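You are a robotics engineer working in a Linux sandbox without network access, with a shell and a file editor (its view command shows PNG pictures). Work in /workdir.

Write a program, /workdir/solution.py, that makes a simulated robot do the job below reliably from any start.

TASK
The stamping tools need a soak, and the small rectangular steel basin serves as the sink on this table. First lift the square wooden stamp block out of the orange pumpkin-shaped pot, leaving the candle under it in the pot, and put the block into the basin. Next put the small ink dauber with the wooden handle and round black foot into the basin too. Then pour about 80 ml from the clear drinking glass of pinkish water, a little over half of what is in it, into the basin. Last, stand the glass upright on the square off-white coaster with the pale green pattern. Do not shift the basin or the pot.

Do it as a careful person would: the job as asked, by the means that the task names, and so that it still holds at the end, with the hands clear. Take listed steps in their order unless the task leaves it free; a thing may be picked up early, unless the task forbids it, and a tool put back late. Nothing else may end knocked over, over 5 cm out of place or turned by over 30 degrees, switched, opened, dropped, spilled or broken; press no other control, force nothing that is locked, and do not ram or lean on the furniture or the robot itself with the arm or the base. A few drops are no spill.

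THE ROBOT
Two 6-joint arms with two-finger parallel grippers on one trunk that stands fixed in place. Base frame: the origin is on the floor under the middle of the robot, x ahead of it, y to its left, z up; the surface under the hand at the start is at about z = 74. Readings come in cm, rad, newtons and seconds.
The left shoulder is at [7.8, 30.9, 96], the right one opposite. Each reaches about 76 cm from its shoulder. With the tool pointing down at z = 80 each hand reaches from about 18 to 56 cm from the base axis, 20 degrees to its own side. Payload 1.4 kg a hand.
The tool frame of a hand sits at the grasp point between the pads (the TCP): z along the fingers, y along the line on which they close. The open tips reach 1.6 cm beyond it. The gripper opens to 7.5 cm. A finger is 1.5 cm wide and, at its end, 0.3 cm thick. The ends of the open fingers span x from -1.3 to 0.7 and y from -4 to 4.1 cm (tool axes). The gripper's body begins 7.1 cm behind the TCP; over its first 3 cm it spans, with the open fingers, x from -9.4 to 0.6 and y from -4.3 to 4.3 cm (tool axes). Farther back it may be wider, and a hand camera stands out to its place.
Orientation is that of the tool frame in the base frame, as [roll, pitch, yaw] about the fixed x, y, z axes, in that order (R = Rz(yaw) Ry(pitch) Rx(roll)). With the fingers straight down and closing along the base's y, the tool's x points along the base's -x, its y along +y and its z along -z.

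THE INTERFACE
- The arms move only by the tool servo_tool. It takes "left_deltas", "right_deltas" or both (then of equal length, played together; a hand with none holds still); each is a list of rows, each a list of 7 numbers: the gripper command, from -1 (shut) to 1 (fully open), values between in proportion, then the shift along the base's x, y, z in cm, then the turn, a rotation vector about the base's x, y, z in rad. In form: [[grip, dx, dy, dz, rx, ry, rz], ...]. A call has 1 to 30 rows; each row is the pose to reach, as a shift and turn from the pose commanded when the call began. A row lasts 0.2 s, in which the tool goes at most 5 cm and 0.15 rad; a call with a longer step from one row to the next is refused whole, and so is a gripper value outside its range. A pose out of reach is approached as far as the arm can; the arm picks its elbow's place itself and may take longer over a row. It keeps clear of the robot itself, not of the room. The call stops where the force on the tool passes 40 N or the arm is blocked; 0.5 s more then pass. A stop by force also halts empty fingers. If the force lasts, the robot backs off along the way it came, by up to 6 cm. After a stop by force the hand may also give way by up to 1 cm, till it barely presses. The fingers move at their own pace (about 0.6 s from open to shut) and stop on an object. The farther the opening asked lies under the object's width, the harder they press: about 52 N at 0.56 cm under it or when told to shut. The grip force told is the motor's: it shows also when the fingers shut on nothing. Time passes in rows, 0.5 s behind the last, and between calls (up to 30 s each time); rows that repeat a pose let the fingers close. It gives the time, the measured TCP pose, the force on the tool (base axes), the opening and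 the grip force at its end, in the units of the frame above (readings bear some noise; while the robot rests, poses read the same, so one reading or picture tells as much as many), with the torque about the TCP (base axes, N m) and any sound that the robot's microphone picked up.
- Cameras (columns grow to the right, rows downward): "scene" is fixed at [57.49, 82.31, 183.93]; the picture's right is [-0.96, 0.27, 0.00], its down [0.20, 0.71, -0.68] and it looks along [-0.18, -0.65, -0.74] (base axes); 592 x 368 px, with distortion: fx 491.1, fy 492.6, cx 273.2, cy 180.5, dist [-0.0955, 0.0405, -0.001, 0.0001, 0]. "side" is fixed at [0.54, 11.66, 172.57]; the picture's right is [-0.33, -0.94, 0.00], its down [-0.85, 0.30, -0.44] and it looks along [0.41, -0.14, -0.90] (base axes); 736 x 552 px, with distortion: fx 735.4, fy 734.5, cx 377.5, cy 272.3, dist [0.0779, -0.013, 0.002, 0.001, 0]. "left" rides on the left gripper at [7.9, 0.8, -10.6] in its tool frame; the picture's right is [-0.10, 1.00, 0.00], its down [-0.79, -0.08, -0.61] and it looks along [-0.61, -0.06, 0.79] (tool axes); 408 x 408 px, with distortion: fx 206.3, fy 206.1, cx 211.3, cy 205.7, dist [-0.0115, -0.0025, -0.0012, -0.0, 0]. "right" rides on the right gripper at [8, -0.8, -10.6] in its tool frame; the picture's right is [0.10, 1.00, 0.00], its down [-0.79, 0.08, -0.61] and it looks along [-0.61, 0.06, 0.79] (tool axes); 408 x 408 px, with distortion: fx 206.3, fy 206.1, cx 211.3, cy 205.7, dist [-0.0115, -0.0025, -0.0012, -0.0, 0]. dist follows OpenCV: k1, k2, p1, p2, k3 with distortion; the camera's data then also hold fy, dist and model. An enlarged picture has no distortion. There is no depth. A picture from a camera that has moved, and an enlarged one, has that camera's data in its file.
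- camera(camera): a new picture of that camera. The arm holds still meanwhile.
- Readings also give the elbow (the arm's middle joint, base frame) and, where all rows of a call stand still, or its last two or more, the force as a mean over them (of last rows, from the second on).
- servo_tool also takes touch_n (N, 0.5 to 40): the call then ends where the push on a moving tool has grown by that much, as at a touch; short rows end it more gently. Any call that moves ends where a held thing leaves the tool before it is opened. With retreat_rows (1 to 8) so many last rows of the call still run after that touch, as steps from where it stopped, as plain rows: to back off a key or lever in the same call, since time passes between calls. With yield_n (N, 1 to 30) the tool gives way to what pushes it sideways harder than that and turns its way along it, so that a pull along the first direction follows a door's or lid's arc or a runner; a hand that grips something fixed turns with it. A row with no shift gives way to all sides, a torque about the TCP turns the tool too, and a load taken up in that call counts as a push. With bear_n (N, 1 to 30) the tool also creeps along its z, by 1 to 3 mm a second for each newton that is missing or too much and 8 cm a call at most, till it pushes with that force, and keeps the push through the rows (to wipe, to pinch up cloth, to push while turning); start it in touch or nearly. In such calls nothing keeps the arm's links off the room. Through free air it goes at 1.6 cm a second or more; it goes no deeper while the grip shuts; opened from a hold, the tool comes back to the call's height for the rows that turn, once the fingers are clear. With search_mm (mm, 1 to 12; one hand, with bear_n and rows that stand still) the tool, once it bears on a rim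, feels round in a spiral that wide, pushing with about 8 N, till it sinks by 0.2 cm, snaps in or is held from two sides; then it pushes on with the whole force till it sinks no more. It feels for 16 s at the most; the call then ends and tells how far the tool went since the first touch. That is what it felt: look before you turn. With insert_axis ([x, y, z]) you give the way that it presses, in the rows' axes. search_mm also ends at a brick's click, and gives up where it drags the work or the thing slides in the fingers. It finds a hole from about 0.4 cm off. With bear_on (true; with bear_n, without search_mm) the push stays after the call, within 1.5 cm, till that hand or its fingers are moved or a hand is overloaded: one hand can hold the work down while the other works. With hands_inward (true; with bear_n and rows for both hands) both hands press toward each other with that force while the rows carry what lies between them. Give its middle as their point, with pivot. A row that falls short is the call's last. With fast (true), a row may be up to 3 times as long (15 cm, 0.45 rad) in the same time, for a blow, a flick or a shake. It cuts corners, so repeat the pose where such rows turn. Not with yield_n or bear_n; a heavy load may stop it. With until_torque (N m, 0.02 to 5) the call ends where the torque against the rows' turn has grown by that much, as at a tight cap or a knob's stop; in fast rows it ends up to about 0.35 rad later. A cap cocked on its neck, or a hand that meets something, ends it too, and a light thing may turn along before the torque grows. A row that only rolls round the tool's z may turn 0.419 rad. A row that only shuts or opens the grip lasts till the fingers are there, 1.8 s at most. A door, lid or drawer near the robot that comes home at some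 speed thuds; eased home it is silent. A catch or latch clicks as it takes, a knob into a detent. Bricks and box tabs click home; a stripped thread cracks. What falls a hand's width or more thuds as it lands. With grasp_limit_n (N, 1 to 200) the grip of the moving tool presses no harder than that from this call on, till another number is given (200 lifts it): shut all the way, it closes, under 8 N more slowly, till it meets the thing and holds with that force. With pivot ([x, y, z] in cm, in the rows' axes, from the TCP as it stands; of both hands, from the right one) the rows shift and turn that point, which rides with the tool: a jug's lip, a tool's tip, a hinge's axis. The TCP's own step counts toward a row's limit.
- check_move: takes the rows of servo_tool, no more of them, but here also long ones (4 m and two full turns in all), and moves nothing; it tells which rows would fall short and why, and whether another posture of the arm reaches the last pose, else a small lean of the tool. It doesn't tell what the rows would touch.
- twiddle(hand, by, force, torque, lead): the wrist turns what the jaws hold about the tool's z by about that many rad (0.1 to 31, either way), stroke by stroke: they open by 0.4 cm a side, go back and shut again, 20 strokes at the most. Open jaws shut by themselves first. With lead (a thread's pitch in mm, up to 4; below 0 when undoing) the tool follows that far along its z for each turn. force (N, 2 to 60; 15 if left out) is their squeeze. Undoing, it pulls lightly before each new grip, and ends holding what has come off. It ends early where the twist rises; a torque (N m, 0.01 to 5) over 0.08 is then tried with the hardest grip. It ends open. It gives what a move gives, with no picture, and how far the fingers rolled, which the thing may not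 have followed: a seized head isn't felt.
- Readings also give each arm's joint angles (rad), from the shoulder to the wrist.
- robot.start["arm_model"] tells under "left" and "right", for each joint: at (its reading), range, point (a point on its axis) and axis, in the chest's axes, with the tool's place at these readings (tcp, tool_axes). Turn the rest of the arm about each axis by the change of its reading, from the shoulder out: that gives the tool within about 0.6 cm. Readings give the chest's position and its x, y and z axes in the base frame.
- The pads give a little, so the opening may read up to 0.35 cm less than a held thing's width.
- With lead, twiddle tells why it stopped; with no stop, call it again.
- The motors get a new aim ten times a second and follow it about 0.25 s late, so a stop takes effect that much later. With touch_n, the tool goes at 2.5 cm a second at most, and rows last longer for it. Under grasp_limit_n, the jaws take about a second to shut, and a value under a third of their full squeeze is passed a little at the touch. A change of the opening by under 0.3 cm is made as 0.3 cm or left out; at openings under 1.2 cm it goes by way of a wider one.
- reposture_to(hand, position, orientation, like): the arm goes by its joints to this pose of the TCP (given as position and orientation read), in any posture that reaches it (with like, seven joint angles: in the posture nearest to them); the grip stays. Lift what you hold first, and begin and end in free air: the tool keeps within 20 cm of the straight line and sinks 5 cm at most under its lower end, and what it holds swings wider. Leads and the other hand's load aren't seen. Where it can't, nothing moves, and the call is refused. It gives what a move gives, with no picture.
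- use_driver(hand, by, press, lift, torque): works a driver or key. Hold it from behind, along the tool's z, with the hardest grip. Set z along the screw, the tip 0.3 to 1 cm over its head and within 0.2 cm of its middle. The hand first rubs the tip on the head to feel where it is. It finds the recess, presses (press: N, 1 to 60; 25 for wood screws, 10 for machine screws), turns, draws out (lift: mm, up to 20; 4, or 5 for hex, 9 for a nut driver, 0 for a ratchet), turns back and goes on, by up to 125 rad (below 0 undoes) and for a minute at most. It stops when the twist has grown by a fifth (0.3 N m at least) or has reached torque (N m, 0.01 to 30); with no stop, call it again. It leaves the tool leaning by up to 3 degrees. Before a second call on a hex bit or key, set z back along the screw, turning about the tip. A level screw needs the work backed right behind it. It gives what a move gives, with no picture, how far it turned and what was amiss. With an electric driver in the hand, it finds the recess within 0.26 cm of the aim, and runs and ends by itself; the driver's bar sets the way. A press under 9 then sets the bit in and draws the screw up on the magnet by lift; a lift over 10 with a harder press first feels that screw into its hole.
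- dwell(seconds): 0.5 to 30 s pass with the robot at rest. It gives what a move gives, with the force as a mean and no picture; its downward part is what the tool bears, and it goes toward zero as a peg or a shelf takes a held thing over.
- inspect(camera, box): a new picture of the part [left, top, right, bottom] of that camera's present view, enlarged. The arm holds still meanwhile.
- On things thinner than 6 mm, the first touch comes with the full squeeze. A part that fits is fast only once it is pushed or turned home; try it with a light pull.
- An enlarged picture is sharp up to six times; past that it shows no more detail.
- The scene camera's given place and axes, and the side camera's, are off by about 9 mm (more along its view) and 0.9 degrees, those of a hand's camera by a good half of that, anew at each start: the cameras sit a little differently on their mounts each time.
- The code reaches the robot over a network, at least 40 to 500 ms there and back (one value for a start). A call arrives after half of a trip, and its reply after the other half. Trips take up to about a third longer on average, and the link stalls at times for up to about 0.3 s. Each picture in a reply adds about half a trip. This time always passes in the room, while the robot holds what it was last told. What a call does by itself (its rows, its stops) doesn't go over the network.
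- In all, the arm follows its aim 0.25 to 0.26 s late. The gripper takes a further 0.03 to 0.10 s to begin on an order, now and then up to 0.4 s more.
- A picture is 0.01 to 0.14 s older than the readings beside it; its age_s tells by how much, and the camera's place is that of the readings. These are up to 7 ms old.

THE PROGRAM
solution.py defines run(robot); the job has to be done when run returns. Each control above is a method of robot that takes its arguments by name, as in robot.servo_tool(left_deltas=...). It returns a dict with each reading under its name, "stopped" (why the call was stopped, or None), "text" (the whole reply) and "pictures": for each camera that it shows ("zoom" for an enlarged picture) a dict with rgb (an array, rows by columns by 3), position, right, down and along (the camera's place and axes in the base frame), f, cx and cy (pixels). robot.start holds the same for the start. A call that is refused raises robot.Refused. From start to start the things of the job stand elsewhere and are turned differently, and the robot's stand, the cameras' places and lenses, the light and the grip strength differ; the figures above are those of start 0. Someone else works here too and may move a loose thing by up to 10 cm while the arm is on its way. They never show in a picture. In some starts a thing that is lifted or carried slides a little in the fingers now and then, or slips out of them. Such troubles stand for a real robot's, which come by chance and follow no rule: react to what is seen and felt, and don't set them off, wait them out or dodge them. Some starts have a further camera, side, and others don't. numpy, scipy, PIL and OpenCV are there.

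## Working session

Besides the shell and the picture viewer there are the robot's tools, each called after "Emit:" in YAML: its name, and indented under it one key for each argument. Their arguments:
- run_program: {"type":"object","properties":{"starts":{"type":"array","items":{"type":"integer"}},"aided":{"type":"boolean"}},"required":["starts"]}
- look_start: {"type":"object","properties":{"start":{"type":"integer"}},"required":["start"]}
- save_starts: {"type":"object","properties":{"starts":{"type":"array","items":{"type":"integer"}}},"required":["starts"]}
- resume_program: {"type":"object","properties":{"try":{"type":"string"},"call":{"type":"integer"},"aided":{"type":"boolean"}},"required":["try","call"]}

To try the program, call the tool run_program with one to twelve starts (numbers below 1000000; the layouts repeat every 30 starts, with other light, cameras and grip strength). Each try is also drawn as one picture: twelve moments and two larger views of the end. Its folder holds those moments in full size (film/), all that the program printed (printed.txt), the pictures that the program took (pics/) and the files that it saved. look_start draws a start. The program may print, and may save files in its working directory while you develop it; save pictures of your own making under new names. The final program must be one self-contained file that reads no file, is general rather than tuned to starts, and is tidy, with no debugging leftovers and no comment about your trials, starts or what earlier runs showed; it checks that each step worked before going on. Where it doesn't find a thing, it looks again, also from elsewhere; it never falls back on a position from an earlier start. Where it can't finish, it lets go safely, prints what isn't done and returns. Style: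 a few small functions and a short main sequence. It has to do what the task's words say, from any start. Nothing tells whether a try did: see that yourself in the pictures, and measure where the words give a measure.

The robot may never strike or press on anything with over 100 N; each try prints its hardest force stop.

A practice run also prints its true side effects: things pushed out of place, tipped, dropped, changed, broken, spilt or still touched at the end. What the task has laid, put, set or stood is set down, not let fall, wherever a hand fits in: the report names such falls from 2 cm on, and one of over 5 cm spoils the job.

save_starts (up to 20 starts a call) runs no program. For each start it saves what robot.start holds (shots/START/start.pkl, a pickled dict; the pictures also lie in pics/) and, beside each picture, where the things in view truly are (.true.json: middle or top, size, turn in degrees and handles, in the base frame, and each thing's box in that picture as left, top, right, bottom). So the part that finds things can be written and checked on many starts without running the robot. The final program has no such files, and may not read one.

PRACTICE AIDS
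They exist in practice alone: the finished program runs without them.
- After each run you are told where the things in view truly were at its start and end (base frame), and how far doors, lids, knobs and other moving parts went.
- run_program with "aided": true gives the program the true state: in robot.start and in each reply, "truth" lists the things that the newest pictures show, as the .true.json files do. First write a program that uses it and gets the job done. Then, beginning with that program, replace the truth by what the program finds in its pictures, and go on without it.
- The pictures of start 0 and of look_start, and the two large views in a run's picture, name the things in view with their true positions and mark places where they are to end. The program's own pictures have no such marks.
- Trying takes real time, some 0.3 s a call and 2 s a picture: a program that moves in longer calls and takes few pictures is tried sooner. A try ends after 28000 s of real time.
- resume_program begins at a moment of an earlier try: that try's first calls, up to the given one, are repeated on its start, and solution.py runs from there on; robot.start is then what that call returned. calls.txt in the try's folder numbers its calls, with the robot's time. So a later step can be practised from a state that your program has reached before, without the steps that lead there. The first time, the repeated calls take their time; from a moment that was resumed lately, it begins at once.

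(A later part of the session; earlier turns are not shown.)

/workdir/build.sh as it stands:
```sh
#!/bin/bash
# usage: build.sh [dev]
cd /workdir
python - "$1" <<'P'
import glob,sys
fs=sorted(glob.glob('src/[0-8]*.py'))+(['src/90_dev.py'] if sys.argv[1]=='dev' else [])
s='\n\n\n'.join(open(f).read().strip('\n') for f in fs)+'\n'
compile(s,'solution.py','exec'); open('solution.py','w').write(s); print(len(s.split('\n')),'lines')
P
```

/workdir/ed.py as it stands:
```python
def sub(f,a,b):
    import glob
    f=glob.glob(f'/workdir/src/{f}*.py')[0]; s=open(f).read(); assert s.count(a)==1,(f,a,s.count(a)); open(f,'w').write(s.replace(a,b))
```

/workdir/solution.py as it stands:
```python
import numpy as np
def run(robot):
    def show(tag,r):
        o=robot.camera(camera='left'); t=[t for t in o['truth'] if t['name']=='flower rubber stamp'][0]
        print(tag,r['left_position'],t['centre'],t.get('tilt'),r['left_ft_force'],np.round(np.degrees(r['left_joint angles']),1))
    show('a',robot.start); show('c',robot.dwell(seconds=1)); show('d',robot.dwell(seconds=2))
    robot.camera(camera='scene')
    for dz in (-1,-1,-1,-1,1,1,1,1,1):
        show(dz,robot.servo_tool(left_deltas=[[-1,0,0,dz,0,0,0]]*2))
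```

```bash
cd /workdir && cat src/50_arm.py src/60_steps.py
```

```text
# ---------------------------------------------------------------- moving

OPEN = 7.5
PARK = {"left": tool_pose((24, 40, 104), 10, 10), "right": tool_pose((24, -40, 104), -10, 10)}


def distance(a, b):
    """How far two poses are apart, in cm and in degrees."""
    return np.linalg.norm(spot(a) - spot(b)), np.degrees(np.linalg.norm(turn_between(a, b)))


def moved(a, b, cm, degrees):
    return max(np.divide(distance(a, b), (cm, degrees))) > 1


def leg(start, end, pace):
    """The rows of a straight way that starts and stops gently."""
    swing = abs(heading_of(end) - heading_of(start))
    count = int(max(*np.divide(distance(start, end), (3, 4.5)), swing / 4.5) / pace) + 1
    shares = np.arange(1, count + 1) / count
    return between(start, end, shares ** 2 * (3 - 2 * shares))


class Arm(Eye):
    """An arm with the camera on its hand. Its poses are those of the true fingers, as far as they are known."""

    def __init__(self, robot, world, name):
        super().__init__(robot, world, name)
        self.reply, self.opening, self.load, self.origin = robot.start, OPEN, None, None
        view = View(robot.start["pictures"][name])
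        (fingers,), (score,) = refine(view, OPEN_FINGERS, self.read[None], 0.6, (0, 0, 0), 25)
        self.told = inverse(self.read) @ view.camera
        self.mount = inverse(fingers) @ view.camera if score > 0.4 else self.told

    @property
    def read(self):
        return pose(self.reply[f"{self.name}_position"], Rotation.from_euler("xyz", self.reply[f"{self.name}_orientation"]).as_rotvec())

    @property
    def tool(self):
        return self.world.corrected(self.name, self.read)

    @property
    def width(self):
        return self.reply[f"{self.name}_width"]

    def mask(self, view):
        tool = view.camera @ inverse(self.mount)
        view.hide_hand(tool, self.width)
        if self.load:
            view.hide(HULLS[self.load[0]], tool @ self.load[1])

    def view(self):
        """The soft arm goes on settling for a while after a move."""
        self.reply = self.robot.dwell(seconds=0.8)
        return super().view()

    def blank_view(self):
        """What the camera has in view, in the tool's frame."""
        view = View(self.robot.start["pictures"][self.name])
        view.camera = self.mount
        self.mask(view)
        return view

    def follow(self, poses):
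        """Runs through the poses, one to a row. A block without force is only the joints sticking."""
        poses = np.concatenate([[self.tool], leg(self.tool, poses[0], 1.3), poses[1:]])
        (start,), poses = np.split(self.world.reading(self.name, poses), [1])
        before = self.read
        for part in np.array_split(poses, -(-len(poses) // 30)):
            rows = [[2 * self.opening / OPEN - 1, *(spot(row) - spot(start)), *turn_between(start, row)] for row in part]
            self.reply = self.robot.servo_tool(**{f"{self.name}_deltas": np.array(rows).tolist()})
            start = part[-1]
            if stopped := self.reply["stopped"]:
                break
        change = np.hypot(*np.divide(distance(before, self.read), (20, 50)))
        self.world.loosen(self.name, spreads(0.2, 0.2, 0.4, 0.4) * change ** 2)
        if self.load and self.width < EMPTY:
            raise Trouble(f"the {self.unload(4)} slipped out of the fingers")
        if stopped and ("blocked" not in stopped or np.linalg.norm(self.reply[f"{self.name}_ft_force"]) > 27):
            raise Trouble(stopped)

    def unload(self, doubt):
        """Notes that the load has left the hand, and where it will have come to rest; gives its name."""
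        (name, held), self.load = self.load, None
        self.world.put(name, self.tool @ held, doubt)
        return name

    def glide(self, *goals, pace=1.0):
        self.follow(np.concatenate([leg(start, end, pace) for start, end in zip([self.tool, *goals], goals)]))

    def settle(self, goal, within, pace=1.0):
        """Makes up for what the soft joints fall short."""
        for _ in range(2):
            if moved(self.tool, goal, within, 4 * within):
                self.glide(goal, pace=pace)

    def move(self, goal, within=1.5, pace=1.0):
        self.glide(goal, pace=pace)
        self.settle(goal, within, pace)

    def travel(self, goal, within=1.5):
        if moved(self.tool, goal, 2, 8):
            self.glide(*route(self, goal), pace=0.7 if self.load else 1.0)
            if self.reply["stopped"]:
                raise Trouble(self.reply["stopped"])
            self.settle(goal, within, 0.7)

    def descend(self, goal, *heights):
        """The joints stick when they reverse, so the hand is set right in stages of one way down."""
        for height in heights:
            self.move(raised(goal, height), within=2, pace=0.3)

    def ease(self, goal, step, patience):
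        """Goes up or down in steps, keeping the rest of the goal's pose, until it is there or has stuck so often."""
        stuck = 0
        for _ in range(15):
            gap = (spot(goal) - spot(self.tool))[2]
            if gap / step < 0.4 or stuck == patience:
                break
            self.glide(raised(goal, step - gap), pace=0.4)
            stuck = stuck + 1 if (gap - (spot(goal) - spot(self.tool))[2]) / step < 0.35 else 0

    def grip(self, opening):
        self.opening = opening
        self.follow(np.array([self.tool] * 2))

    def see_glass(self, expected):
        """A close picture of the glass between the fingers, with its pose in it, or None if it doesn't show."""
        view = self.zoom(self.view(), carried(expected, HULLS["glass"]))
        view.free[:] = 1
        view.hide_hand(self.tool, self.width)
        glass, score = fit_glass(view, expected)
        return view, glass if score > 0.55 else None

    def verify(self, name):
        """Corrects the place of a thing from close by; false if it should show there but doesn't."""
        if name == "glass":
            view, glass = self.see_glass(self.world.at[name])
            if found := glass is not None and self.world.expects(name, glass, view):
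                self.world.take_in(name, glass, view)
            return found
        view, frame = self.unblocked(self.view(), name), self.world.at[name]
        if not view.overlooks(name, frame, 0.15) or self.find(view, name, False):
            return True
        return refine(view, OUTLINES[name], frame[None], 1.2)[1][0] > 0.5 * view.shows(OUTLINES[name].points, frame)

    def review_hold(self):
        """Measures anew how the glass hangs in the fingers; gives the picture."""
        view, glass = self.see_glass(self.tool @ self.load[1])
        if glass is not None:
            self.load = "glass", inverse(self.tool) @ glass
        return view
# ---------------------------------------------------------------- the job

LOOKOUTS = [("right", tool_pose((31, -12, 105), 8, 18)), ("left", tool_pose((32, 14, 106), -12, 20)),
            ("right", tool_pose((37, -16, 106), 0, 28)), ("right", tool_pose((30, -20, 98), 0, 10)), ("side", None), ("scene", None)]
WOOD_IN_BASIN = [(xyz(*choices(np.arange(-7, 7.1, 0.25), np.arange(-4.5, 4.6, 0.25), 6)), (*WOOD[:2], 0.02))]
DOSE = 80


def park(world, but=None):
    for arm in world.arms:
        if arm is not but and moved(arm.tool, PARK[arm.name], 12, 12):
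            arm.travel(PARK[arm.name], 3)


def survey(world, *names):
    """Looks from one place after the other until all of these things are known."""
    for name, place in LOOKOUTS:
        missing, eye = [thing for thing in names if thing not in world.at], world.eyes.get(name)
        if missing and eye and not getattr(eye, "load", None):
            if place is not None:
                park(world, eye)
                eye.travel(place, 3)
            eye.look(*missing)
    if missing := [thing for thing in names if thing not in world.at]:
        raise Trouble(f"not found: {', '.join(missing)}")


def find_again(world, name):
    known = world.at.pop(name)
    try:
        survey(world, name)
    finally:
        world.at.setdefault(name, known)


def look_round(world):
    arm = world.eyes["right"]
    park(world, arm)
    arm.travel(LOOKOUTS[0][1], 3)
    arm.find_table_edge()
    survey(world, "pot", "basin", "dauber", "glass", "coaster")
    world.put("block", world.at["pot"], 8)
    arm = world.eyes["left"]
    park(world, arm)
    arm.travel(LOOKOUTS[1][1], 3)
    arm.look("block")


def approach(arm, name, plan, hover):
    """Brings the hand over the first pose of the plan, looking twice on the way; gives its poses as last corrected."""
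    world, tried = arm.world, []
    pairs = [(holder, "block") for holder in HELD_BY["block"] if world.within("block", holder)]
    wanted, doubted = next((pair for pair in pairs if name in pair), [name]), False
    for _ in range(5):
        known, (cost, *poses) = dict(world.at), plan()
        if cost > HOPELESS:
            raise Trouble(f"the hand can't get at the {name}")
        arm.travel(viewpoint(arm, name, poses[0], tried))
        if name not in arm.look(*wanted):
            tried.append(arm.tool)
            continue
        if moved(known[name], world.at[name], 3.5, 360):
            raise Trouble(f"the {name} is not where it was")
        if any(moved(known[thing], world.at[thing], 2, 8 if thing == name else 360) for thing in wanted):
            known, poses = dict(world.at), plan()[1:]
        arm.travel(raised(world.at[name] @ inverse(known[name]) @ poses[0], hover), 1)
        if arm.verify(name) or doubted:
            return world.at[name] @ inverse(known[name]) @ np.array(poses)
        doubted = True
    find_again(world, name)
    raise Trouble(f"the {name} was lost from sight")


def close_on(arm, name, goal):
    """Lowers the open fingers round the thing and shuts them; their width tells whether they must sit higher or deeper."""
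    world, grip = arm.world, GRIPS[name]
    for _ in range(3):
        arm.grip(grip.opening)
        arm.descend(goal, 1.8, 0)
        if name == "glass":
            goal = inverse(world.at[name]) @ goal
            arm.verify(name)
            goal = world.at[name] @ goal
            if moved(goal, arm.tool, 0.9, 6):
                arm.descend(goal, 1.8, 0)
            arm.ease(goal, -0.4, 3)
        arm.grip(0)
        if grip.least < arm.width < grip.most:
            return
        if arm.width < EMPTY:
            break
        goal = raised(goal, 0.5 if arm.width > grip.most else -0.4)
    arm.grip(grip.opening)
    arm.move(raised(goal, HOVER), pace=0.4)
    raise Trouble(f"the fingers missed the {name}")


def pick_up(world, name):
    """Gives the arm that holds the thing, after taking it if none does."""
    for arm in world.arms:
        if arm.load:
            return arm
    arm, held = choose_grip(world.arms, name)
    park(world, arm)
    close_on(arm, name, *approach(arm, name, lambda: plan_pick(arm, name, held), HOVER))
    arm.origin = world.at.pop(name)
    arm.load = name, inverse(arm.tool) @ arm.origin
    arm.ease(raised(arm.tool, GRIPS[name].lift), 1.8, None)
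    if name == "glass":
        arm.review_hold()
    return arm


def set_down(arm, goal):
    name, held = arm.load
    if name == "glass":
        arm.review_hold()
        goal = goal @ held @ inverse(arm.load[1])
    arm.descend(goal, 3, 1.3)
    arm.ease(goal, -0.6, 2)
    if name != "block":
        arm.ease(raised(goal, -1.5), -0.5, 1)
    arm.unload(0.8)
    arm.grip(GRIPS[name].opening if name == "glass" else arm.width + 1)
    arm.move(raised(arm.tool, 5 if name == "glass" else 8), pace=0.4)
    arm.opening = OPEN
    arm.travel(viewpoint(arm, name, arm.tool))


def put_back(arm):
    goal = arm.origin @ inverse(arm.load[1])
    arm.travel(raised(goal, GRIPS[arm.load[0]].lift))
    set_down(arm, goal)


def check_pinch(arm):
    if arm.width < LOOSE:
        put_back(arm)
        raise Trouble("the glass slid in the fingers and has to be taken anew")


def into_basin(world, name):
    if not world.within(name, "basin"):
        arm = pick_up(world, name)
        set_down(arm, *approach(arm, "basin", lambda: plan_into_basin(arm, *arm.load), 7.5))
    arm = min(world.arms, key=lambda arm: distance(arm.tool, world.at["basin"])[0])
    arm.travel(viewpoint(arm, "basin", arm.tool))
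    if "basin" not in arm.look("basin", "block"):
        raise Trouble("the basin doesn't show")
    view = arm.view()
    if name != "block":
        view = view.without(HULLS["block"], world.at["block"])
    if view.likeness(WOOD_IN_BASIN, world.at["basin"]) < 1:
        find_again(world, name)
        raise Trouble(f"the {name} doesn't show in the basin")


def water_held(arm, expected):
    for _ in range(3):
        arm.robot.dwell(seconds=1)
        view = arm.review_hold()
        water, score = water_in(view, arm.tool @ arm.load[1], expected)
        if score > 0.65:
            return water
        arm.move(raised(arm.tool, 0.5, 2))
    raise Trouble("the water doesn't show in the glass")


def tip(arm, spout, onset, tilt):
    """Tips the glass over the spout as far as the tilt, and rights it again; gives the tilt that it reached."""
    held = arm.load[1]
    turn = yaw_of(arm.tool @ held) - yaw_of(spout)

    def reached():
        ahead, _, up = (inverse(spout) @ arm.tool @ held)[:3, 2]
        return np.degrees(np.arctan2(ahead, up))

    def swing(end, step, rest=0):
        tilts = np.linspace(reached(), end, int(abs(end - reached()) / step) + 2)[1:]
        arm.follow(pouring(spout, turn, np.r_[tilts, [end] * rest], held))

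    arm.move(pouring(spout, turn, 0, held))
    try:
        for end in (12, 26, onset - 6):
            swing(end, 3.5)
        swing(tilt - 2.5, 1.3)
        for _ in range(8):
            if reached() < tilt - 0.5:
                swing(min(reached() + 2, tilt), 1, 2)
        swing(reached(), 1, 8)
        return reached()
    finally:
        if arm.load:
            swing(20, 3)
            swing(0, 3)
            arm.move(pouring(spout, turn, 0, held), within=0.8)


def pour(world):
    """Pours a little short of the dose, reads the level, and makes up what is missing."""
    arm = pick_up(world, "glass")
    check_pinch(arm)
    _, spout = approach(arm, "basin", lambda: plan_pour(arm, arm.load[1]), 0)
    world.water = water_held(arm, world.water or 140)
    world.full = world.full or world.water
    offset, tips = -3, 0
    while world.full - world.water < DOSE - 5:
        check_pinch(arm)
        if (tips := tips + 1) > 5:
            raise Trouble("too little water comes out")
        reached = tip(arm, spout, tilt_keeping(world.water), tilt_keeping(world.full - DOSE) + offset)
        world.water = water_held(arm, min(world.water, world.full - DOSE + 10))
        offset = np.clip(reached - tilt_keeping(world.water), -8, 10)


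def onto_coaster(world):
    arm = pick_up(world, "glass")
    set_down(arm, *approach(arm, "coaster", lambda: plan_onto_coaster(arm, arm.load[1]), HOVER))
    if not arm.look("glass") or not arm.verify("coaster"):
        raise Trouble("the glass doesn't show on the coaster")
    if distance(world.at["glass"], pose(0.6 * UP) @ world.at["coaster"])[0] > 1.8:
        raise Trouble("the glass stands too near the coaster's edge")


def recover(world):
    """Takes an empty hand back from where it failed, and opens it."""
    for arm in world.arms:
        if not arm.load and arm.opening < OPEN:
            name = min(world.at, key=lambda name: distance(arm.tool, world.at[name])[0])
            arm.travel(viewpoint(arm, name, arm.tool))
            arm.grip(OPEN)


def let_go(world):
    """Puts whatever is still held back where it was taken from, and clears the hands away."""
    for arm in world.arms:
        if arm.load:
            put_back(arm)
    recover(world)
    park(world)


def persist(robot, world, step, *names):
    """Tries a step a few times, once of them with the thing put back first; tells whether it worked."""
    for prepare in (recover, recover, recover, let_go, recover, recover):
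        try:
            prepare(world)
            step(world, *names)
            return True
        except (Trouble, robot.Refused) as trouble:
            print("Setback:", trouble)
    return False


def run(robot):
    world = World()
    world.arms = [Arm(robot, world, hand) for hand in HANDS]
    for camera in set(robot.start["pictures"]) & {"side", "scene"}:
        Eye(robot, world, camera)
    steps = [("finding the things", look_round), ("the block into the basin", into_basin, "block"),
             ("the dauber into the basin", into_basin, "dauber"), ("the pouring", pour), ("the glass onto the coaster", onto_coaster)]
    while steps and persist(robot, world, *steps[0][1:]):
        steps.pop(0)
    persist(robot, world, let_go)
    print(f"Not done: {', '.join(step[0] for step in steps)}." if steps else f"Done, with {world.full - world.water:.0f} ml poured.")
```

```bash
cd /workdir && cat src/90_dev.py
```

```text
# DEV APPENDIX
import pickle, sys, time, traceback
np.set_printoptions(precision=2, suppress=True, linewidth=220)
NAMES = {'block': 'flower rubber stamp', 'dauber': 'ink dauber', 'basin': 'cleaner tank', 'glass': 'dye cup', 'coaster': 'coaster blank', 'pot': 'pumpkin bowl'}
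INJECT = {}
LOG, STATE = [], dict(truth={}, n=0, clock=0)


def _hp(t):
    return '(%5.1f %5.1f %5.1f h%4.0f p%3.0f)' % (*spot(t), heading_of(t), np.degrees(np.arccos(np.clip(-t[2, 2], -1, 1))))


def _fr(t):
    return '(%5.1f %5.1f %5.1f y%4.0f t%3.0f)' % (*spot(t), yaw_of(t), tilt_of(t))


def _true(n):
    t = STATE['truth'].get(NAMES[n])
    return '' if t is None else 'true(%5.1f %5.1f %5.1f y%4.0f t%3.0f)' % (*t['centre'][:2], t['foot_top_z'][0], t['yaw'], t.get('tilt', 0))


class Proxy:
    def __init__(self, robot):
        self.r, self.start, self.Refused = robot, robot.start, robot.Refused

    def __getattr__(self, name):
        def call(**kw):
            if name == 'servo_tool' and STATE.get('holding') in INJECT:
                rows = next(iter(kw.values()))
                if INJECT[STATE['holding']] == 'mid' and len(rows) >= 12:
                    for row in rows[len(rows) // 2:][:3]: row[0] = 0.6
                    print('INJECT', INJECT.pop(STATE['holding']), STATE['holding'])
                elif INJECT[STATE['holding']] == 'lift' and STATE.get('lifted', 0) > 1.5:
                    rows += [list(rows[-1]) for _ in range(6)]
                    for row in rows[1:3]: row[0] = 0.6
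                    print('INJECT', INJECT.pop(STATE['holding']), STATE['holding'])
            o = getattr(self.r, name)(**kw)
            STATE['n'] += 1
            STATE['clock'] = o.get('clock', STATE['clock'])
            if 'truth' in o:
                STATE['truth'] = {t['name']: t for t in o['truth']}
                for k, t in STATE['truth'].items():
                    old = STATE.setdefault('was', {}).get(k)
                    if old is not None and k in NAMES.values() and k not in STATE.get('touched', ()) and np.linalg.norm(np.subtract(old, t['centre'])[:2]) > 1.2:
                        print('MOVED', k, STATE['n'], np.round(old, 1), np.round(t['centre'], 1))
                    STATE['was'][k] = t['centre']
            if (o['stopped'] or 'reach' in o['text'] or 'sound' in o['text'] or 'hear' in o['text'] or 'thud' in o['text']):
                print('   !!', STATE['n'], '|', ' '.join(l for l in o['text'].split('\n') if not l.startswith(('left_', 'right_', 'chest', 'clock', 'right joints', 'left joints')))[:300])
            return o
        return call


def _wrap(owner, name, after=None, before=None):
    old = getattr(owner, name) if owner is not None else globals()[name]

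    def new(*a, **k):
        if before: before(*a, **k)
        r = old(*a, **k)
        if after: after(r, *a, **k)
        return r
    if owner is None: globals()[name] = new
    else: setattr(owner, name, new)


def _view_of(view, eye, picture):
    view.entry = dict(n=STATE['n'], eye=eye.name, picture=picture, camera=view.camera, mount=eye.mount, told=eye.told, at=dict(eye.world.at),
                      load=getattr(eye, 'load', None), width=getattr(eye, 'width', None), truth=STATE['truth'], found=[], step=STATE.get('step'))
    LOG.append(view.entry)
    if view.entry['load'] and view.lens[0, 0] < 210:
        print('     %d held %s %s %s' % (STATE['n'], eye.load[0], _fr(eye.tool @ eye.load[1]), _true(eye.load[0])))


def _search(r, view, name, area, guess, *a):
    view.entry['found'].append((name, r[0], r[1], view.camera))
    print('     %d %s %s %-7s %.2f %s %s' % (view.entry['n'], view.eye[0], 'Z' if view.lens[0, 0] > 210 else ' ', name, r[1], _fr(r[0]), _true(name)))


def _take(world, name, seen, view):
    if name in world.at:
        miss, _, w = world.misfit(name, seen, view)
        print('        take %s chi %.1f miss %s' % (name, miss @ w @ miss, miss[:3]))


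def _before_follow(arm, poses):
    STATE['holding'] = arm.load and arm.load[0]
    if arm.load: STATE['lifted'] = spot(arm.tool @ arm.load[1])[2] - spot(arm.origin)[2]


def _follow(r, arm, poses, **k):
    if arm.load:
        STATE.setdefault('touched', set()).add(NAMES[arm.load[0]])
        ws = STATE.setdefault('ws', [])
        if not ws or abs(ws[-1] - arm.width) > 0.05: ws.append(round(arm.width, 2))
    print('  %d t%.0f %s %2d %s -> %s d%s w%.2f F%s fix%s %s' % (STATE['n'], STATE['clock'], arm.name[0], len(poses), _hp(poses[-1]), _hp(arm.tool), spot(arm.tool) - spot(poses[-1]), arm.width,
          np.round(arm.reply[arm.name + '_ft_force']), np.round(arm.world.errors[arm.name] @ leverage(arm.name, arm.read) * [1, 1, 1, 57.3, 57.3, 57.3], 1), k or ''))


def _step(name):
    def before(*a, **k):
        STATE['step'] = name + ' ' + ' '.join(x for x in a if isinstance(x, str))
        print('==', STATE['step'], 'cpu %.0f' % time.process_time())
    return before


_wrap(Eye, 'view_of', _view_of)
_wrap(None, 'search', _search)
_wrap(Eye, 'view', lambda view, eye: view.entry.update(white=view.white))
_wrap(Eye, 'zoom', lambda view, *a: view.entry.update(white=view.white))
_wrap(World, 'take_in', before=_take)
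_wrap(Arm, 'follow', _follow, _before_follow)
for _n in ('survey', 'approach', 'pick_up', 'close_on', 'set_down', 'pour', 'tip', 'water_held', 'onto_coaster', 'let_go'): _wrap(None, _n, before=_step(_n))


def _fit(r, view, expected):
    view.entry['glass'] = (r[0], r[1], view.camera, expected)
    h = view.mount @ inverse(view.camera) @ r[0]
    print('     %d fit %.2f moved %.2f %.1f rim %s pitch %.1f roll %.1f %s %s' % (view.entry['n'], r[1], *distance(expected, r[0]), carried(h, np.array([[0, 0, 9.2]]))[0],
          np.degrees(np.arctan2(-h[0, 2], -h[2, 2])), np.degrees(h[1, 2]), _fr(r[0]), _true('glass')))


def _water(r, view, glass, expected):
    view.entry['water'] = (r[0], r[1], glass)
    print('water %.0f (%.2f)' % r)


_wrap(None, 'fit_glass', _fit)
_wrap(None, 'water_in', _water)
_wrap(None, 'tip', lambda r, arm, spout, onset, tilt: print('tilt %.1f -> %.1f' % (tilt, r)))
_wrap(View, 'likeness', lambda r, view, patches, f: patches is WOOD_IN_BASIN and print('     wood %.3f' % view.likeness([(patches[0][0], (*WOOD[:2], 1))], f)))
SHIFT = {}


def _shift(when):
    def before(arm, name, *a):
        if SHIFT.get(name, (None,))[0] == when:
            step = SHIFT.pop(name)[1]
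            for n in [name] + (['pot'] if name == 'block' else ['block'] if name == 'basin' and arm.world.within('block', 'basin') else []):
                arm.world.at[n] = nudged(arm.world.at[n], np.array([*step[:2], 0, 0, 0, np.radians(step[2])]))
            print('SHIFT', name, when, step)
            if when == 'verify':
                arm.move(raised(arm.tool, 4))
                arm.move(pose((*step[:2], 0)) @ arm.tool)
                arm.move(raised(arm.tool, -4))
    return before


_wrap(None, 'approach', before=_shift('approach'))
_wrap(Arm, 'verify', lambda r, arm, name: r or print('verify failed', name), _shift('verify'))
_run = run


def run(robot):
    STATE['truth'] = {t['name']: t for t in robot.start.get('truth', [])}
    global print
    real, out, lines = print, open('log.txt', 'w'), []

    def print(*a, **k):
        real(*a, file=out)
        out.flush()
        if not str(a[0]).startswith((' ', '=')): real(*a)
    try:
        _run(Proxy(robot))
    except Exception:
        print(traceback.format_exc()[-700:])
    pickle.dump(LOG, open('log.pkl', 'wb'))
    import resource
    print('end clock %.0f cpu %.0f mem %d widths' % (STATE['clock'], time.process_time(), resource.getrusage(resource.RUSAGE_SELF).ru_maxrss // 1024), STATE.get('ws'))
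```

```bash
cd /workdir && python - <<'E'
from ed import sub
sub('50','glass if score > 0.55 else None','glass if score > 0.5 else None')
E
./build.sh dev
```

```text
1459 lines
```

Emit:
run_program:
  starts: [40,50,51,52,53,54,55,56]
  aided: true

```text
start 40: the program ran to its end; ended at 371 s after 215 calls; force stops 0; side effects: none; picture: runs/023_start40/film.png
truly, at the start (base frame, cm): flower rubber stamp middle [42.0, 20.0, 82.7], turned 0.0 degrees; cleaner tank middle [45.5, -4.9, 77.0], turned -155.0 degrees; ink dauber middle [38.3, 7.0, 77.5], turned 75.0 degrees; dye cup middle [56.2, -31.7, 78.6], turned 53.0 degrees; coaster blank middle [39.8, -30.0, 74.3], turned -49.0 degrees; pumpkin bowl middle [42.0, 20.0, 79.8], turned 0.0 degrees; pillar candle middle [42.0, 20.0, 78.0], turned 0.0 degrees; stamp set middle [64.8, -27.4, 119.1], turned -90.0 degrees; folder wallet middle [63.8, -1.2, 116.7], turned -90.0 degrees; right paper tower top drawer middle [45.7, -25.3, 61.2], slid to 0.0 (shut 0.0, open 27.0)
truly, at the end (base frame, cm): flower rubber stamp middle [44.8, -6.3, 76.9], turned -51.0 degrees; cleaner tank middle [45.5, -4.9, 77.0], turned -155.0 degrees; ink dauber middle [47.9, -2.5, 77.9], turned 31.0 degrees; dye cup middle [40.5, -30.1, 79.2], turned 71.0 degrees; coaster blank middle [39.8, -30.0, 74.3], turned -50.0 degrees; pumpkin bowl middle [42.0, 20.0, 79.8], turned 0.0 degrees; pillar candle middle [42.0, 20.0, 78.0], turned 0.0 degrees; stamp set middle [64.8, -40.2, 119.1], turned -90.0 degrees; stamp set middle [64.8, -27.4, 119.1], turned -90.0 degrees
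truly, parts that move: right paper tower top drawer slides from 0 (shut) to 270 (open) mm: 0 at the start, 0 to 0 on the way, 0 at the end; left paper tower top drawer slides from 0 (shut) to 270 (open) mm: 0 at the start, 0 to 0 on the way, 0 at the end; left paper tower fifth drawer slides from 0 (shut) to 270 (open) mm: 0 at the start, 0 to 0 on the way, 0 at the end; right paper tower sixth drawer slides from 0 (shut) to 270 (open) mm: 0 at the start, 0 to 0 on the way, 0 at the end; right paper tower fifth drawer slides from 0 (shut) to 270 (open) mm: 0 at the start, 0 to 0 on the way, 0 at the end; stamping platform lid turns from 0 (shut) to 125 (open) degrees: -0 at the start, -0 to -0 on the way, -0 at the end
water 130 (0.87)
tilt 64.8 -> 59.9
water 73 (0.90)
tilt 65.3 -> 64.0
water 61 (0.82)
tilt 66.7 -> 63.1
water 54 (0.91)
Done, with 76 ml poured.
end clock 371 cpu 52 mem 315 widths [3.9, 2.2, 0.53, 0.47]

start 50: the program ran to its end; ended at 318 s after 183 calls; force stops 0; side effects: none; picture: runs/023_start50/film.png
truly, at the start (base frame, cm): flower rubber stamp middle [42.0, 20.0, 82.7], turned 0.0 degrees; cleaner tank middle [53.4, 1.6, 77.0], turned 95.0 degrees; ink dauber middle [33.1, -3.3, 77.5], turned -51.0 degrees; dye cup middle [57.5, -15.5, 78.6], turned -113.0 degrees; coaster blank middle [34.7, -12.9, 74.3], turned -82.0 degrees; pumpkin bowl middle [42.0, 20.0, 79.8], turned 0.0 degrees; pillar candle middle [42.0, 20.0, 78.0], turned 0.0 degrees; folder wallet middle [63.8, -1.2, 116.7], turned -90.0 degrees; stamp set middle [64.8, -27.4, 119.1], turned -90.0 degrees; right paper tower top drawer middle [45.7, -25.3, 61.2], slid to 0.0 (shut 0.0, open 27.0)
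truly, at the end (base frame, cm): flower rubber stamp middle [52.7, 3.3, 76.9], turned -14.0 degrees; cleaner tank middle [53.4, 1.6, 77.0], turned 95.0 degrees; ink dauber middle [52.9, -2.3, 77.9], turned -83.0 degrees; dye cup middle [35.0, -12.5, 79.2], turned -98.0 degrees; coaster blank middle [34.8, -12.8, 74.3], turned -82.0 degrees; pumpkin bowl middle [42.0, 20.0, 79.8], turned 0.0 degrees; pillar candle middle [42.0, 20.0, 78.0], turned 0.0 degrees; stamp set middle [64.8, -40.2, 119.1], turned -90.0 degrees
truly, parts that move: right paper tower top drawer slides from 0 (shut) to 270 (open) mm: 0 at the start, 0 to 0 on the way, 0 at the end; left paper tower top drawer slides from 0 (shut) to 270 (open) mm: 0 at the start, 0 to 0 on the way, 0 at the end; left paper tower fifth drawer slides from 0 (shut) to 270 (open) mm: 0 at the start, 0 to 0 on the way, 0 at the end; right paper tower sixth drawer slides from 0 (shut) to 270 (open) mm: 0 at the start, 0 to 0 on the way, 0 at the end; right paper tower fifth drawer slides from 0 (shut) to 270 (open) mm: 0 at the start, 0 to 0 on the way, 0 at the end
water 135 (0.95)
tilt 63.7 -> 64.2
water 67 (1.00)
tilt 67.1 -> 67.2
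water 57 (1.00)
Done, with 78 ml poured.
end clock 318 cpu 57 mem 313 widths [3.91, 2.16, 0.66, 0.59, 0.52]

start 51: the program ran to its end; ended at 299 s after 185 calls; force stops 0; side effects: none; picture: runs/023_start51/film.png
truly, at the start (base frame, cm): flower rubber stamp middle [42.0, 20.0, 82.7], turned 0.0 degrees; cleaner tank middle [56.1, -1.6, 77.0], turned 106.0 degrees; ink dauber middle [39.4, 7.3, 77.5], turned 79.0 degrees; dye cup middle [58.6, -20.2, 78.6], turned -158.0 degrees; coaster blank middle [40.8, -19.4, 74.3], turned 40.0 degrees; pumpkin bowl middle [42.0, 20.0, 79.8], turned 0.0 degrees; pillar candle middle [42.0, 20.0, 78.0], turned 0.0 degrees; folder wallet middle [63.8, -1.2, 116.7], turned -90.0 degrees; stamp set middle [64.8, -27.4, 119.1], turned -90.0 degrees; note block middle [67.8, 7.0, 81.1], turned -90.0 degrees; right paper tower top drawer middle [45.7, -25.3, 61.2], slid to 0.0 (shut 0.0, open 27.0); left paper tower top drawer middle [45.8, 19.3, 60.2], slid to 0.0 (shut 0.0, open 27.0)
truly, at the end (base frame, cm): flower rubber stamp middle [55.6, 1.0, 76.9], turned 1.0 degrees; cleaner tank middle [56.1, -1.6, 77.0], turned 106.0 degrees; ink dauber middle [56.4, -5.4, 77.9], turned 21.0 degrees; dye cup middle [41.1, -19.3, 79.2], turned 123.0 degrees; coaster blank middle [40.8, -19.4, 74.3], turned 40.0 degrees; pumpkin bowl middle [42.0, 20.0, 79.8], turned 0.0 degrees; pillar candle middle [42.0, 20.0, 78.0], turned 0.0 degrees; stamp set middle [64.8, -40.2, 119.1], turned -90.0 degrees
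truly, parts that move: right paper tower top drawer slides from 0 (shut) to 270 (open) mm: 0 at the start, 0 to 0 on the way, 0 at the end; left paper tower top drawer slides from 0 (shut) to 270 (open) mm: 0 at the start, 0 to 0 on the way, 0 at the end; left paper tower fifth drawer slides from 0 (shut) to 270 (open) mm: 0 at the start, 0 to 0 on the way, 0 at the end
MOVED dye cup 111 [ 58.6 -20.5  78.7] [ 57.2 -20.7  78.9]
water 138 (0.98)
tilt 62.9 -> 63.4
water 76 (0.92)
tilt 67.5 -> 67.3
water 57 (0.90)
Done, with 81 ml poured.
end clock 299 cpu 58 mem 314 widths [3.92, 2.23, 0.65]

start 52: the program ran to its end; ended at 320 s after 198 calls; force stops 0; side effects: none; picture: runs/023_start52/film.png
truly, at the start (base frame, cm): flower rubber stamp middle [42.0, 20.0, 82.7], turned 0.0 degrees; cleaner tank middle [59.2, 2.6, 77.0], turned -90.0 degrees; ink dauber middle [35.1, 3.5, 77.5], turned 49.0 degrees; dye cup middle [57.8, -16.9, 78.6], turned -132.0 degrees; coaster blank middle [39.3, -21.7, 74.3], turned -127.0 degrees; pumpkin bowl middle [42.0, 20.0, 79.8], turned 0.0 degrees; pillar candle middle [42.0, 20.0, 78.0], turned 0.0 degrees; folder wallet middle [63.8, -1.2, 116.7], turned -90.0 degrees; stamp set middle [64.8, -27.4, 119.1], turned -90.0 degrees; note block middle [67.8, 7.0, 81.1], turned -90.0 degrees; left paper tower top drawer middle [45.8, 19.3, 60.2], slid to 0.0 (shut 0.0, open 27.0); right paper tower top drawer middle [45.7, -25.3, 61.2], slid to 0.0 (shut 0.0, open 27.0)
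truly, at the end (base frame, cm): flower rubber stamp middle [60.2, 2.5, 76.9], turned -58.0 degrees; cleaner tank middle [59.1, 2.6, 77.0], turned -90.0 degrees; ink dauber middle [56.8, 7.0, 77.9], turned 84.0 degrees; dye cup middle [39.7, -22.2, 79.2], turned -154.0 degrees; coaster blank middle [39.3, -21.7, 74.3], turned -127.0 degrees; pumpkin bowl middle [42.0, 20.0, 79.8], turned 0.0 degrees; pillar candle middle [42.0, 20.0, 78.0], turned 0.0 degrees; stamp set middle [64.8, -40.2, 119.1], turned -90.0 degrees
truly, parts that move: left paper tower top drawer slides from 0 (shut) to 270 (open) mm: 0 at the start, 0 to 0 on the way, 0 at the end; right paper tower top drawer slides from 0 (shut) to 270 (open) mm: 0 at the start, 0 to 0 on the way, 0 at the end; left paper tower fifth drawer slides from 0 (shut) to 270 (open) mm: 0 at the start, 0 to 0 on the way, 0 at the end; right paper tower sixth drawer slides from 0 (shut) to 270 (open) mm: 0 at the start, 0 to 0 on the way, 0 at the end; left paper tower fourth drawer slides from 0 (shut) to 270 (open) mm: 0 at the start, 0 to 0 on the way, 0 at the end; right paper tower fifth drawer slides from 0 (shut) to 270 (open) mm: 0 at the start, 0 to 0 on the way, 0 at the end
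water 138 (1.00)
tilt 62.9 -> 64.0
water 72 (0.99)
tilt 67.1 -> 67.5
water 58 (1.07)
Done, with 80 ml poured.
end clock 320 cpu 59 mem 316 widths [3.91, 2.21, 0.72, 0.53, 0.43, 0.36]

start 53: the program ran to its end; ended at 344 s after 184 calls; force stops 0; side effects: none; picture: runs/023_start53/film.png
truly, at the start (base frame, cm): flower rubber stamp middle [42.0, 20.0, 82.7], turned 0.0 degrees; cleaner tank middle [35.5, 0.9, 77.0], turned -162.0 degrees; ink dauber middle [43.6, -9.7, 77.5], turned -125.0 degrees; dye cup middle [58.6, -31.1, 78.6], turned -27.0 degrees; coaster blank middle [36.1, -21.1, 74.3], turned 92.0 degrees; pumpkin bowl middle [42.0, 20.0, 79.8], turned 0.0 degrees; pillar candle middle [42.0, 20.0, 78.0], turned 0.0 degrees; folder wallet middle [63.8, -1.2, 116.7], turned -90.0 degrees; stamp set middle [64.8, -27.4, 119.1], turned -90.0 degrees; right paper tower top drawer middle [45.7, -25.3, 61.2], slid to 0.0 (shut 0.0, open 27.0)
truly, at the end (base frame, cm): flower rubber stamp middle [35.0, 3.0, 77.0], turned -85.0 degrees; cleaner tank middle [35.5, 0.9, 77.0], turned -162.0 degrees; ink dauber middle [38.7, 2.9, 77.9], turned -134.0 degrees; dye cup middle [36.7, -21.2, 79.2], turned 8.0 degrees; coaster blank middle [36.1, -21.1, 74.3], turned 92.0 degrees; pumpkin bowl middle [42.0, 20.0, 79.8], turned 0.0 degrees; pillar candle middle [42.0, 20.0, 78.0], turned 0.0 degrees; stamp set middle [64.8, -40.2, 119.1], turned -90.0 degrees
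truly, parts that move: right paper tower top drawer slides from 0 (shut) to 270 (open) mm: 0 at the start, 0 to 0 on the way, 0 at the end; left paper tower top drawer slides from 0 (shut) to 270 (open) mm: 0 at the start, 0 to 0 on the way, 0 at the end; left paper tower fifth drawer slides from 0 (shut) to 270 (open) mm: 0 at the start, 0 to 0 on the way, 0 at the end; right paper tower sixth drawer slides from 0 (shut) to 270 (open) mm: 0 at the start, 0 to 0 on the way, 0 at the end; stamping platform lid turns from 0 (shut) to 125 (open) degrees: -0 at the start, -0 to -0 on the way, -0 at the end
water 132 (0.98)
tilt 64.4 -> 65.2
water 74 (0.96)
tilt 70.5 -> 70.7
water 44 (1.15)
Done, with 88 ml poured.
end clock 343 cpu 51 mem 313 widths [3.92, 2.24, 0.53, 0.45]

start 54: the program ran to its end; ended at 329 s after 203 calls; force stops 0; side effects: none; picture: runs/023_start54/film.png
truly, at the start (base frame, cm): flower rubber stamp middle [47.0, 15.0, 82.7], turned 0.0 degrees; cleaner tank middle [58.1, -4.0, 77.0], turned -17.0 degrees; ink dauber middle [35.8, -1.2, 77.5], turned 86.0 degrees; dye cup middle [68.2, -20.7, 78.6], turned 155.0 degrees; coaster blank middle [49.4, -17.1, 74.3], turned 0.0 degrees; pumpkin bowl middle [47.0, 15.0, 79.8], turned 0.0 degrees; pillar candle middle [47.0, 15.0, 78.0], turned 0.0 degrees; folder wallet middle [68.8, -6.2, 116.7], turned -90.0 degrees; stamp set middle [69.8, -32.4, 119.1], turned -90.0 degrees; right paper tower top drawer middle [50.7, -30.3, 61.2], slid to 0.0 (shut 0.0, open 27.0)
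truly, at the end (base frame, cm): flower rubber stamp middle [56.4, -4.9, 76.9], turned -13.0 degrees; cleaner tank middle [58.1, -3.8, 77.0], turned -18.0 degrees; ink dauber middle [61.9, -6.0, 77.9], turned 58.0 degrees; dye cup middle [49.9, -17.0, 79.2], turned 169.0 degrees; coaster blank middle [49.4, -17.1, 74.3], turned 0.0 degrees; pumpkin bowl middle [47.0, 15.0, 79.8], turned 0.0 degrees; pillar candle middle [47.0, 15.0, 78.0], turned 0.0 degrees
truly, parts that move: right paper tower top drawer slides from 0 (shut) to 270 (open) mm: 0 at the start, 0 to 0 on the way, 0 at the end; left paper tower top drawer slides from 0 (shut) to 270 (open) mm: 0 at the start, 0 to 0 on the way, 0 at the end; left paper tower fifth drawer slides from 0 (shut) to 270 (open) mm: 0 at the start, 0 to 0 on the way, 0 at the end; right paper tower sixth drawer slides from 0 (shut) to 270 (open) mm: 0 at the start, 0 to 0 on the way, 0 at the end
water 141 (0.75)
tilt 62.2 -> 62.0
water 79 (0.95)
tilt 66.0 -> 66.2
water 60 (1.06)
Done, with 81 ml poured.
end clock 329 cpu 58 mem 316 widths [3.92, 2.21, 0.68]

start 55: the program ran to its end; ended at 283 s after 183 calls; force stops 0; side effects: none; picture: runs/023_start55/film.png
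truly, at the start (base frame, cm): flower rubber stamp middle [42.0, 25.0, 82.7], turned 0.0 degrees; cleaner tank middle [49.8, -2.6, 77.0], turned -103.0 degrees; ink dauber middle [35.2, 1.4, 77.5], turned 160.0 degrees; dye cup middle [60.7, -16.6, 78.6], turned 86.0 degrees; coaster blank middle [36.9, -10.6, 74.3], turned -5.0 degrees; pumpkin bowl middle [42.0, 25.0, 79.8], turned 0.0 degrees; pillar candle middle [42.0, 25.0, 78.0], turned 0.0 degrees; stamp set middle [64.8, -22.4, 119.1], turned -90.0 degrees; folder wallet middle [63.8, 3.8, 116.7], turned -90.0 degrees; right paper tower top drawer middle [45.7, -20.3, 61.2], slid to 0.0 (shut 0.0, open 27.0); stamp set middle [64.8, -35.2, 119.1], turned -90.0 degrees
truly, at the end (base frame, cm): flower rubber stamp middle [49.7, 0.1, 76.9], turned -37.0 degrees; cleaner tank middle [49.8, -2.6, 77.0], turned -103.0 degrees; ink dauber middle [48.0, -5.9, 77.9], turned 112.0 degrees; dye cup middle [37.0, -10.6, 79.2], turned 42.0 degrees; coaster blank middle [36.9, -10.6, 74.3], turned -5.0 degrees; pumpkin bowl middle [42.0, 25.0, 79.8], turned 0.0 degrees; pillar candle middle [42.0, 25.0, 78.0], turned 0.0 degrees; stamp set middle [64.8, -35.2, 119.1], turned -90.0 degrees
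truly, parts that move: right paper tower top drawer slides from 0 (shut) to 270 (open) mm: 0 at the start, 0 to 0 on the way, 0 at the end; left paper tower top drawer slides from 0 (shut) to 270 (open) mm: 0 at the start, 0 to 0 on the way, 0 at the end; left paper tower fifth drawer slides from 0 (shut) to 270 (open) mm: 0 at the start, 0 to 0 on the way, 0 at the end; right paper tower sixth drawer slides from 0 (shut) to 270 (open) mm: 0 at the start, 0 to 0 on the way, 0 at the end; right paper tower fifth drawer slides from 0 (shut) to 270 (open) mm: 0 at the start, 0 to 0 on the way, 0 at the end
water 140 (0.99)
tilt 62.5 -> 63.0
water 77 (0.95)
tilt 67.0 -> 67.2
water 57 (1.18)
Done, with 83 ml poured.
end clock 283 cpu 55 mem 314 widths [3.92, 2.24, 0.59, 0.51, 0.42]

start 56: the program ran to its end; ended at 336 s after 187 calls; force stops 0; side effects: none; picture: runs/023_start56/film.png
truly, at the start (base frame, cm): flower rubber stamp middle [47.0, 15.0, 82.7], turned 0.0 degrees; cleaner tank middle [57.2, -6.1, 77.0], turned 154.0 degrees; ink dauber middle [44.3, -0.6, 77.5], turned -166.0 degrees; dye cup middle [66.0, -22.1, 78.6], turned -86.0 degrees; coaster blank middle [41.3, -22.8, 74.3], turned 170.0 degrees; pumpkin bowl middle [47.0, 15.0, 79.8], turned 0.0 degrees; pillar candle middle [47.0, 15.0, 78.0], turned 0.0 degrees
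truly, at the end (base frame, cm): flower rubber stamp middle [53.1, -6.7, 76.9], turned -36.0 degrees; cleaner tank middle [57.2, -6.1, 77.0], turned 154.0 degrees; ink dauber middle [59.5, -8.4, 77.9], turned -175.0 degrees; dye cup middle [42.0, -22.8, 79.2], turned -42.0 degrees; coaster blank middle [41.4, -22.7, 74.3], turned 170.0 degrees; pumpkin bowl middle [47.0, 15.0, 79.8], turned 0.0 degrees; pillar candle middle [47.0, 15.0, 78.0], turned 0.0 degrees
truly, parts that move: left paper tower top drawer slides from 0 (shut) to 270 (open) mm: 0 at the start, 0 to 0 on the way, 0 at the end; left paper tower fifth drawer slides from 0 (shut) to 270 (open) mm: 0 at the start, 0 to 0 on the way, 0 at the end; right paper tower top drawer slides from 0 (shut) to 270 (open) mm: 0 at the start, 0 to 0 on the way, 0 at the end; right paper tower sixth drawer slides from 0 (shut) to 270 (open) mm: 0 at the start, 0 to 0 on the way, 0 at the end; right paper tower fifth drawer slides from 0 (shut) to 270 (open) mm: 0 at the start, 0 to 0 on the way, 0 at the end
water 143 (1.17)
tilt 61.8 -> 62.8
water 72 (1.23)
tilt 64.8 -> 65.0
water 63 (1.21)
Done, with 80 ml poured.
end clock 336 cpu 55 mem 314 widths [3.92, 2.22, 0.72]
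```

```bash
cd /workdir && ls runs | tail -10 && head -c 600 solution.py && wc -l solution.py && cat runs/023_start53/printed.txt | tail -20
```

```text
021_start43
022_start43
023_start40
023_start50
023_start51
023_start52
023_start53
023_start54
023_start55
023_start56
from collections import namedtuple
from copy import copy

import cv2
import numpy as np
from scipy import ndimage
from scipy.spatial.transform import Rotation

TABLE = 74.0
UP = np.array([0.0, 0.0, 1.0])


class Trouble(Exception):
    """A step that could not be done."""


# ---------------------------------------------------------------- poses
# A pose is a 4 x 4 matrix (cm); all of these also work on stacks of poses.

def xyz(x, y, z):
    return np.stack(np.broadcast_arrays(x, y, z), -1).astype(float)


def unit(vectors):
    return vectors / (np.linalg.norm(vectors, axis=-1, keepdims=True1458 solution.py
water 132 (0.98)
tilt 64.4 -> 65.2
water 74 (0.96)
tilt 70.5 -> 70.7
water 44 (1.15)
Done, with 88 ml poured.
end clock 343 cpu 51 mem 313 widths [3.92, 2.24, 0.53, 0.45]
```

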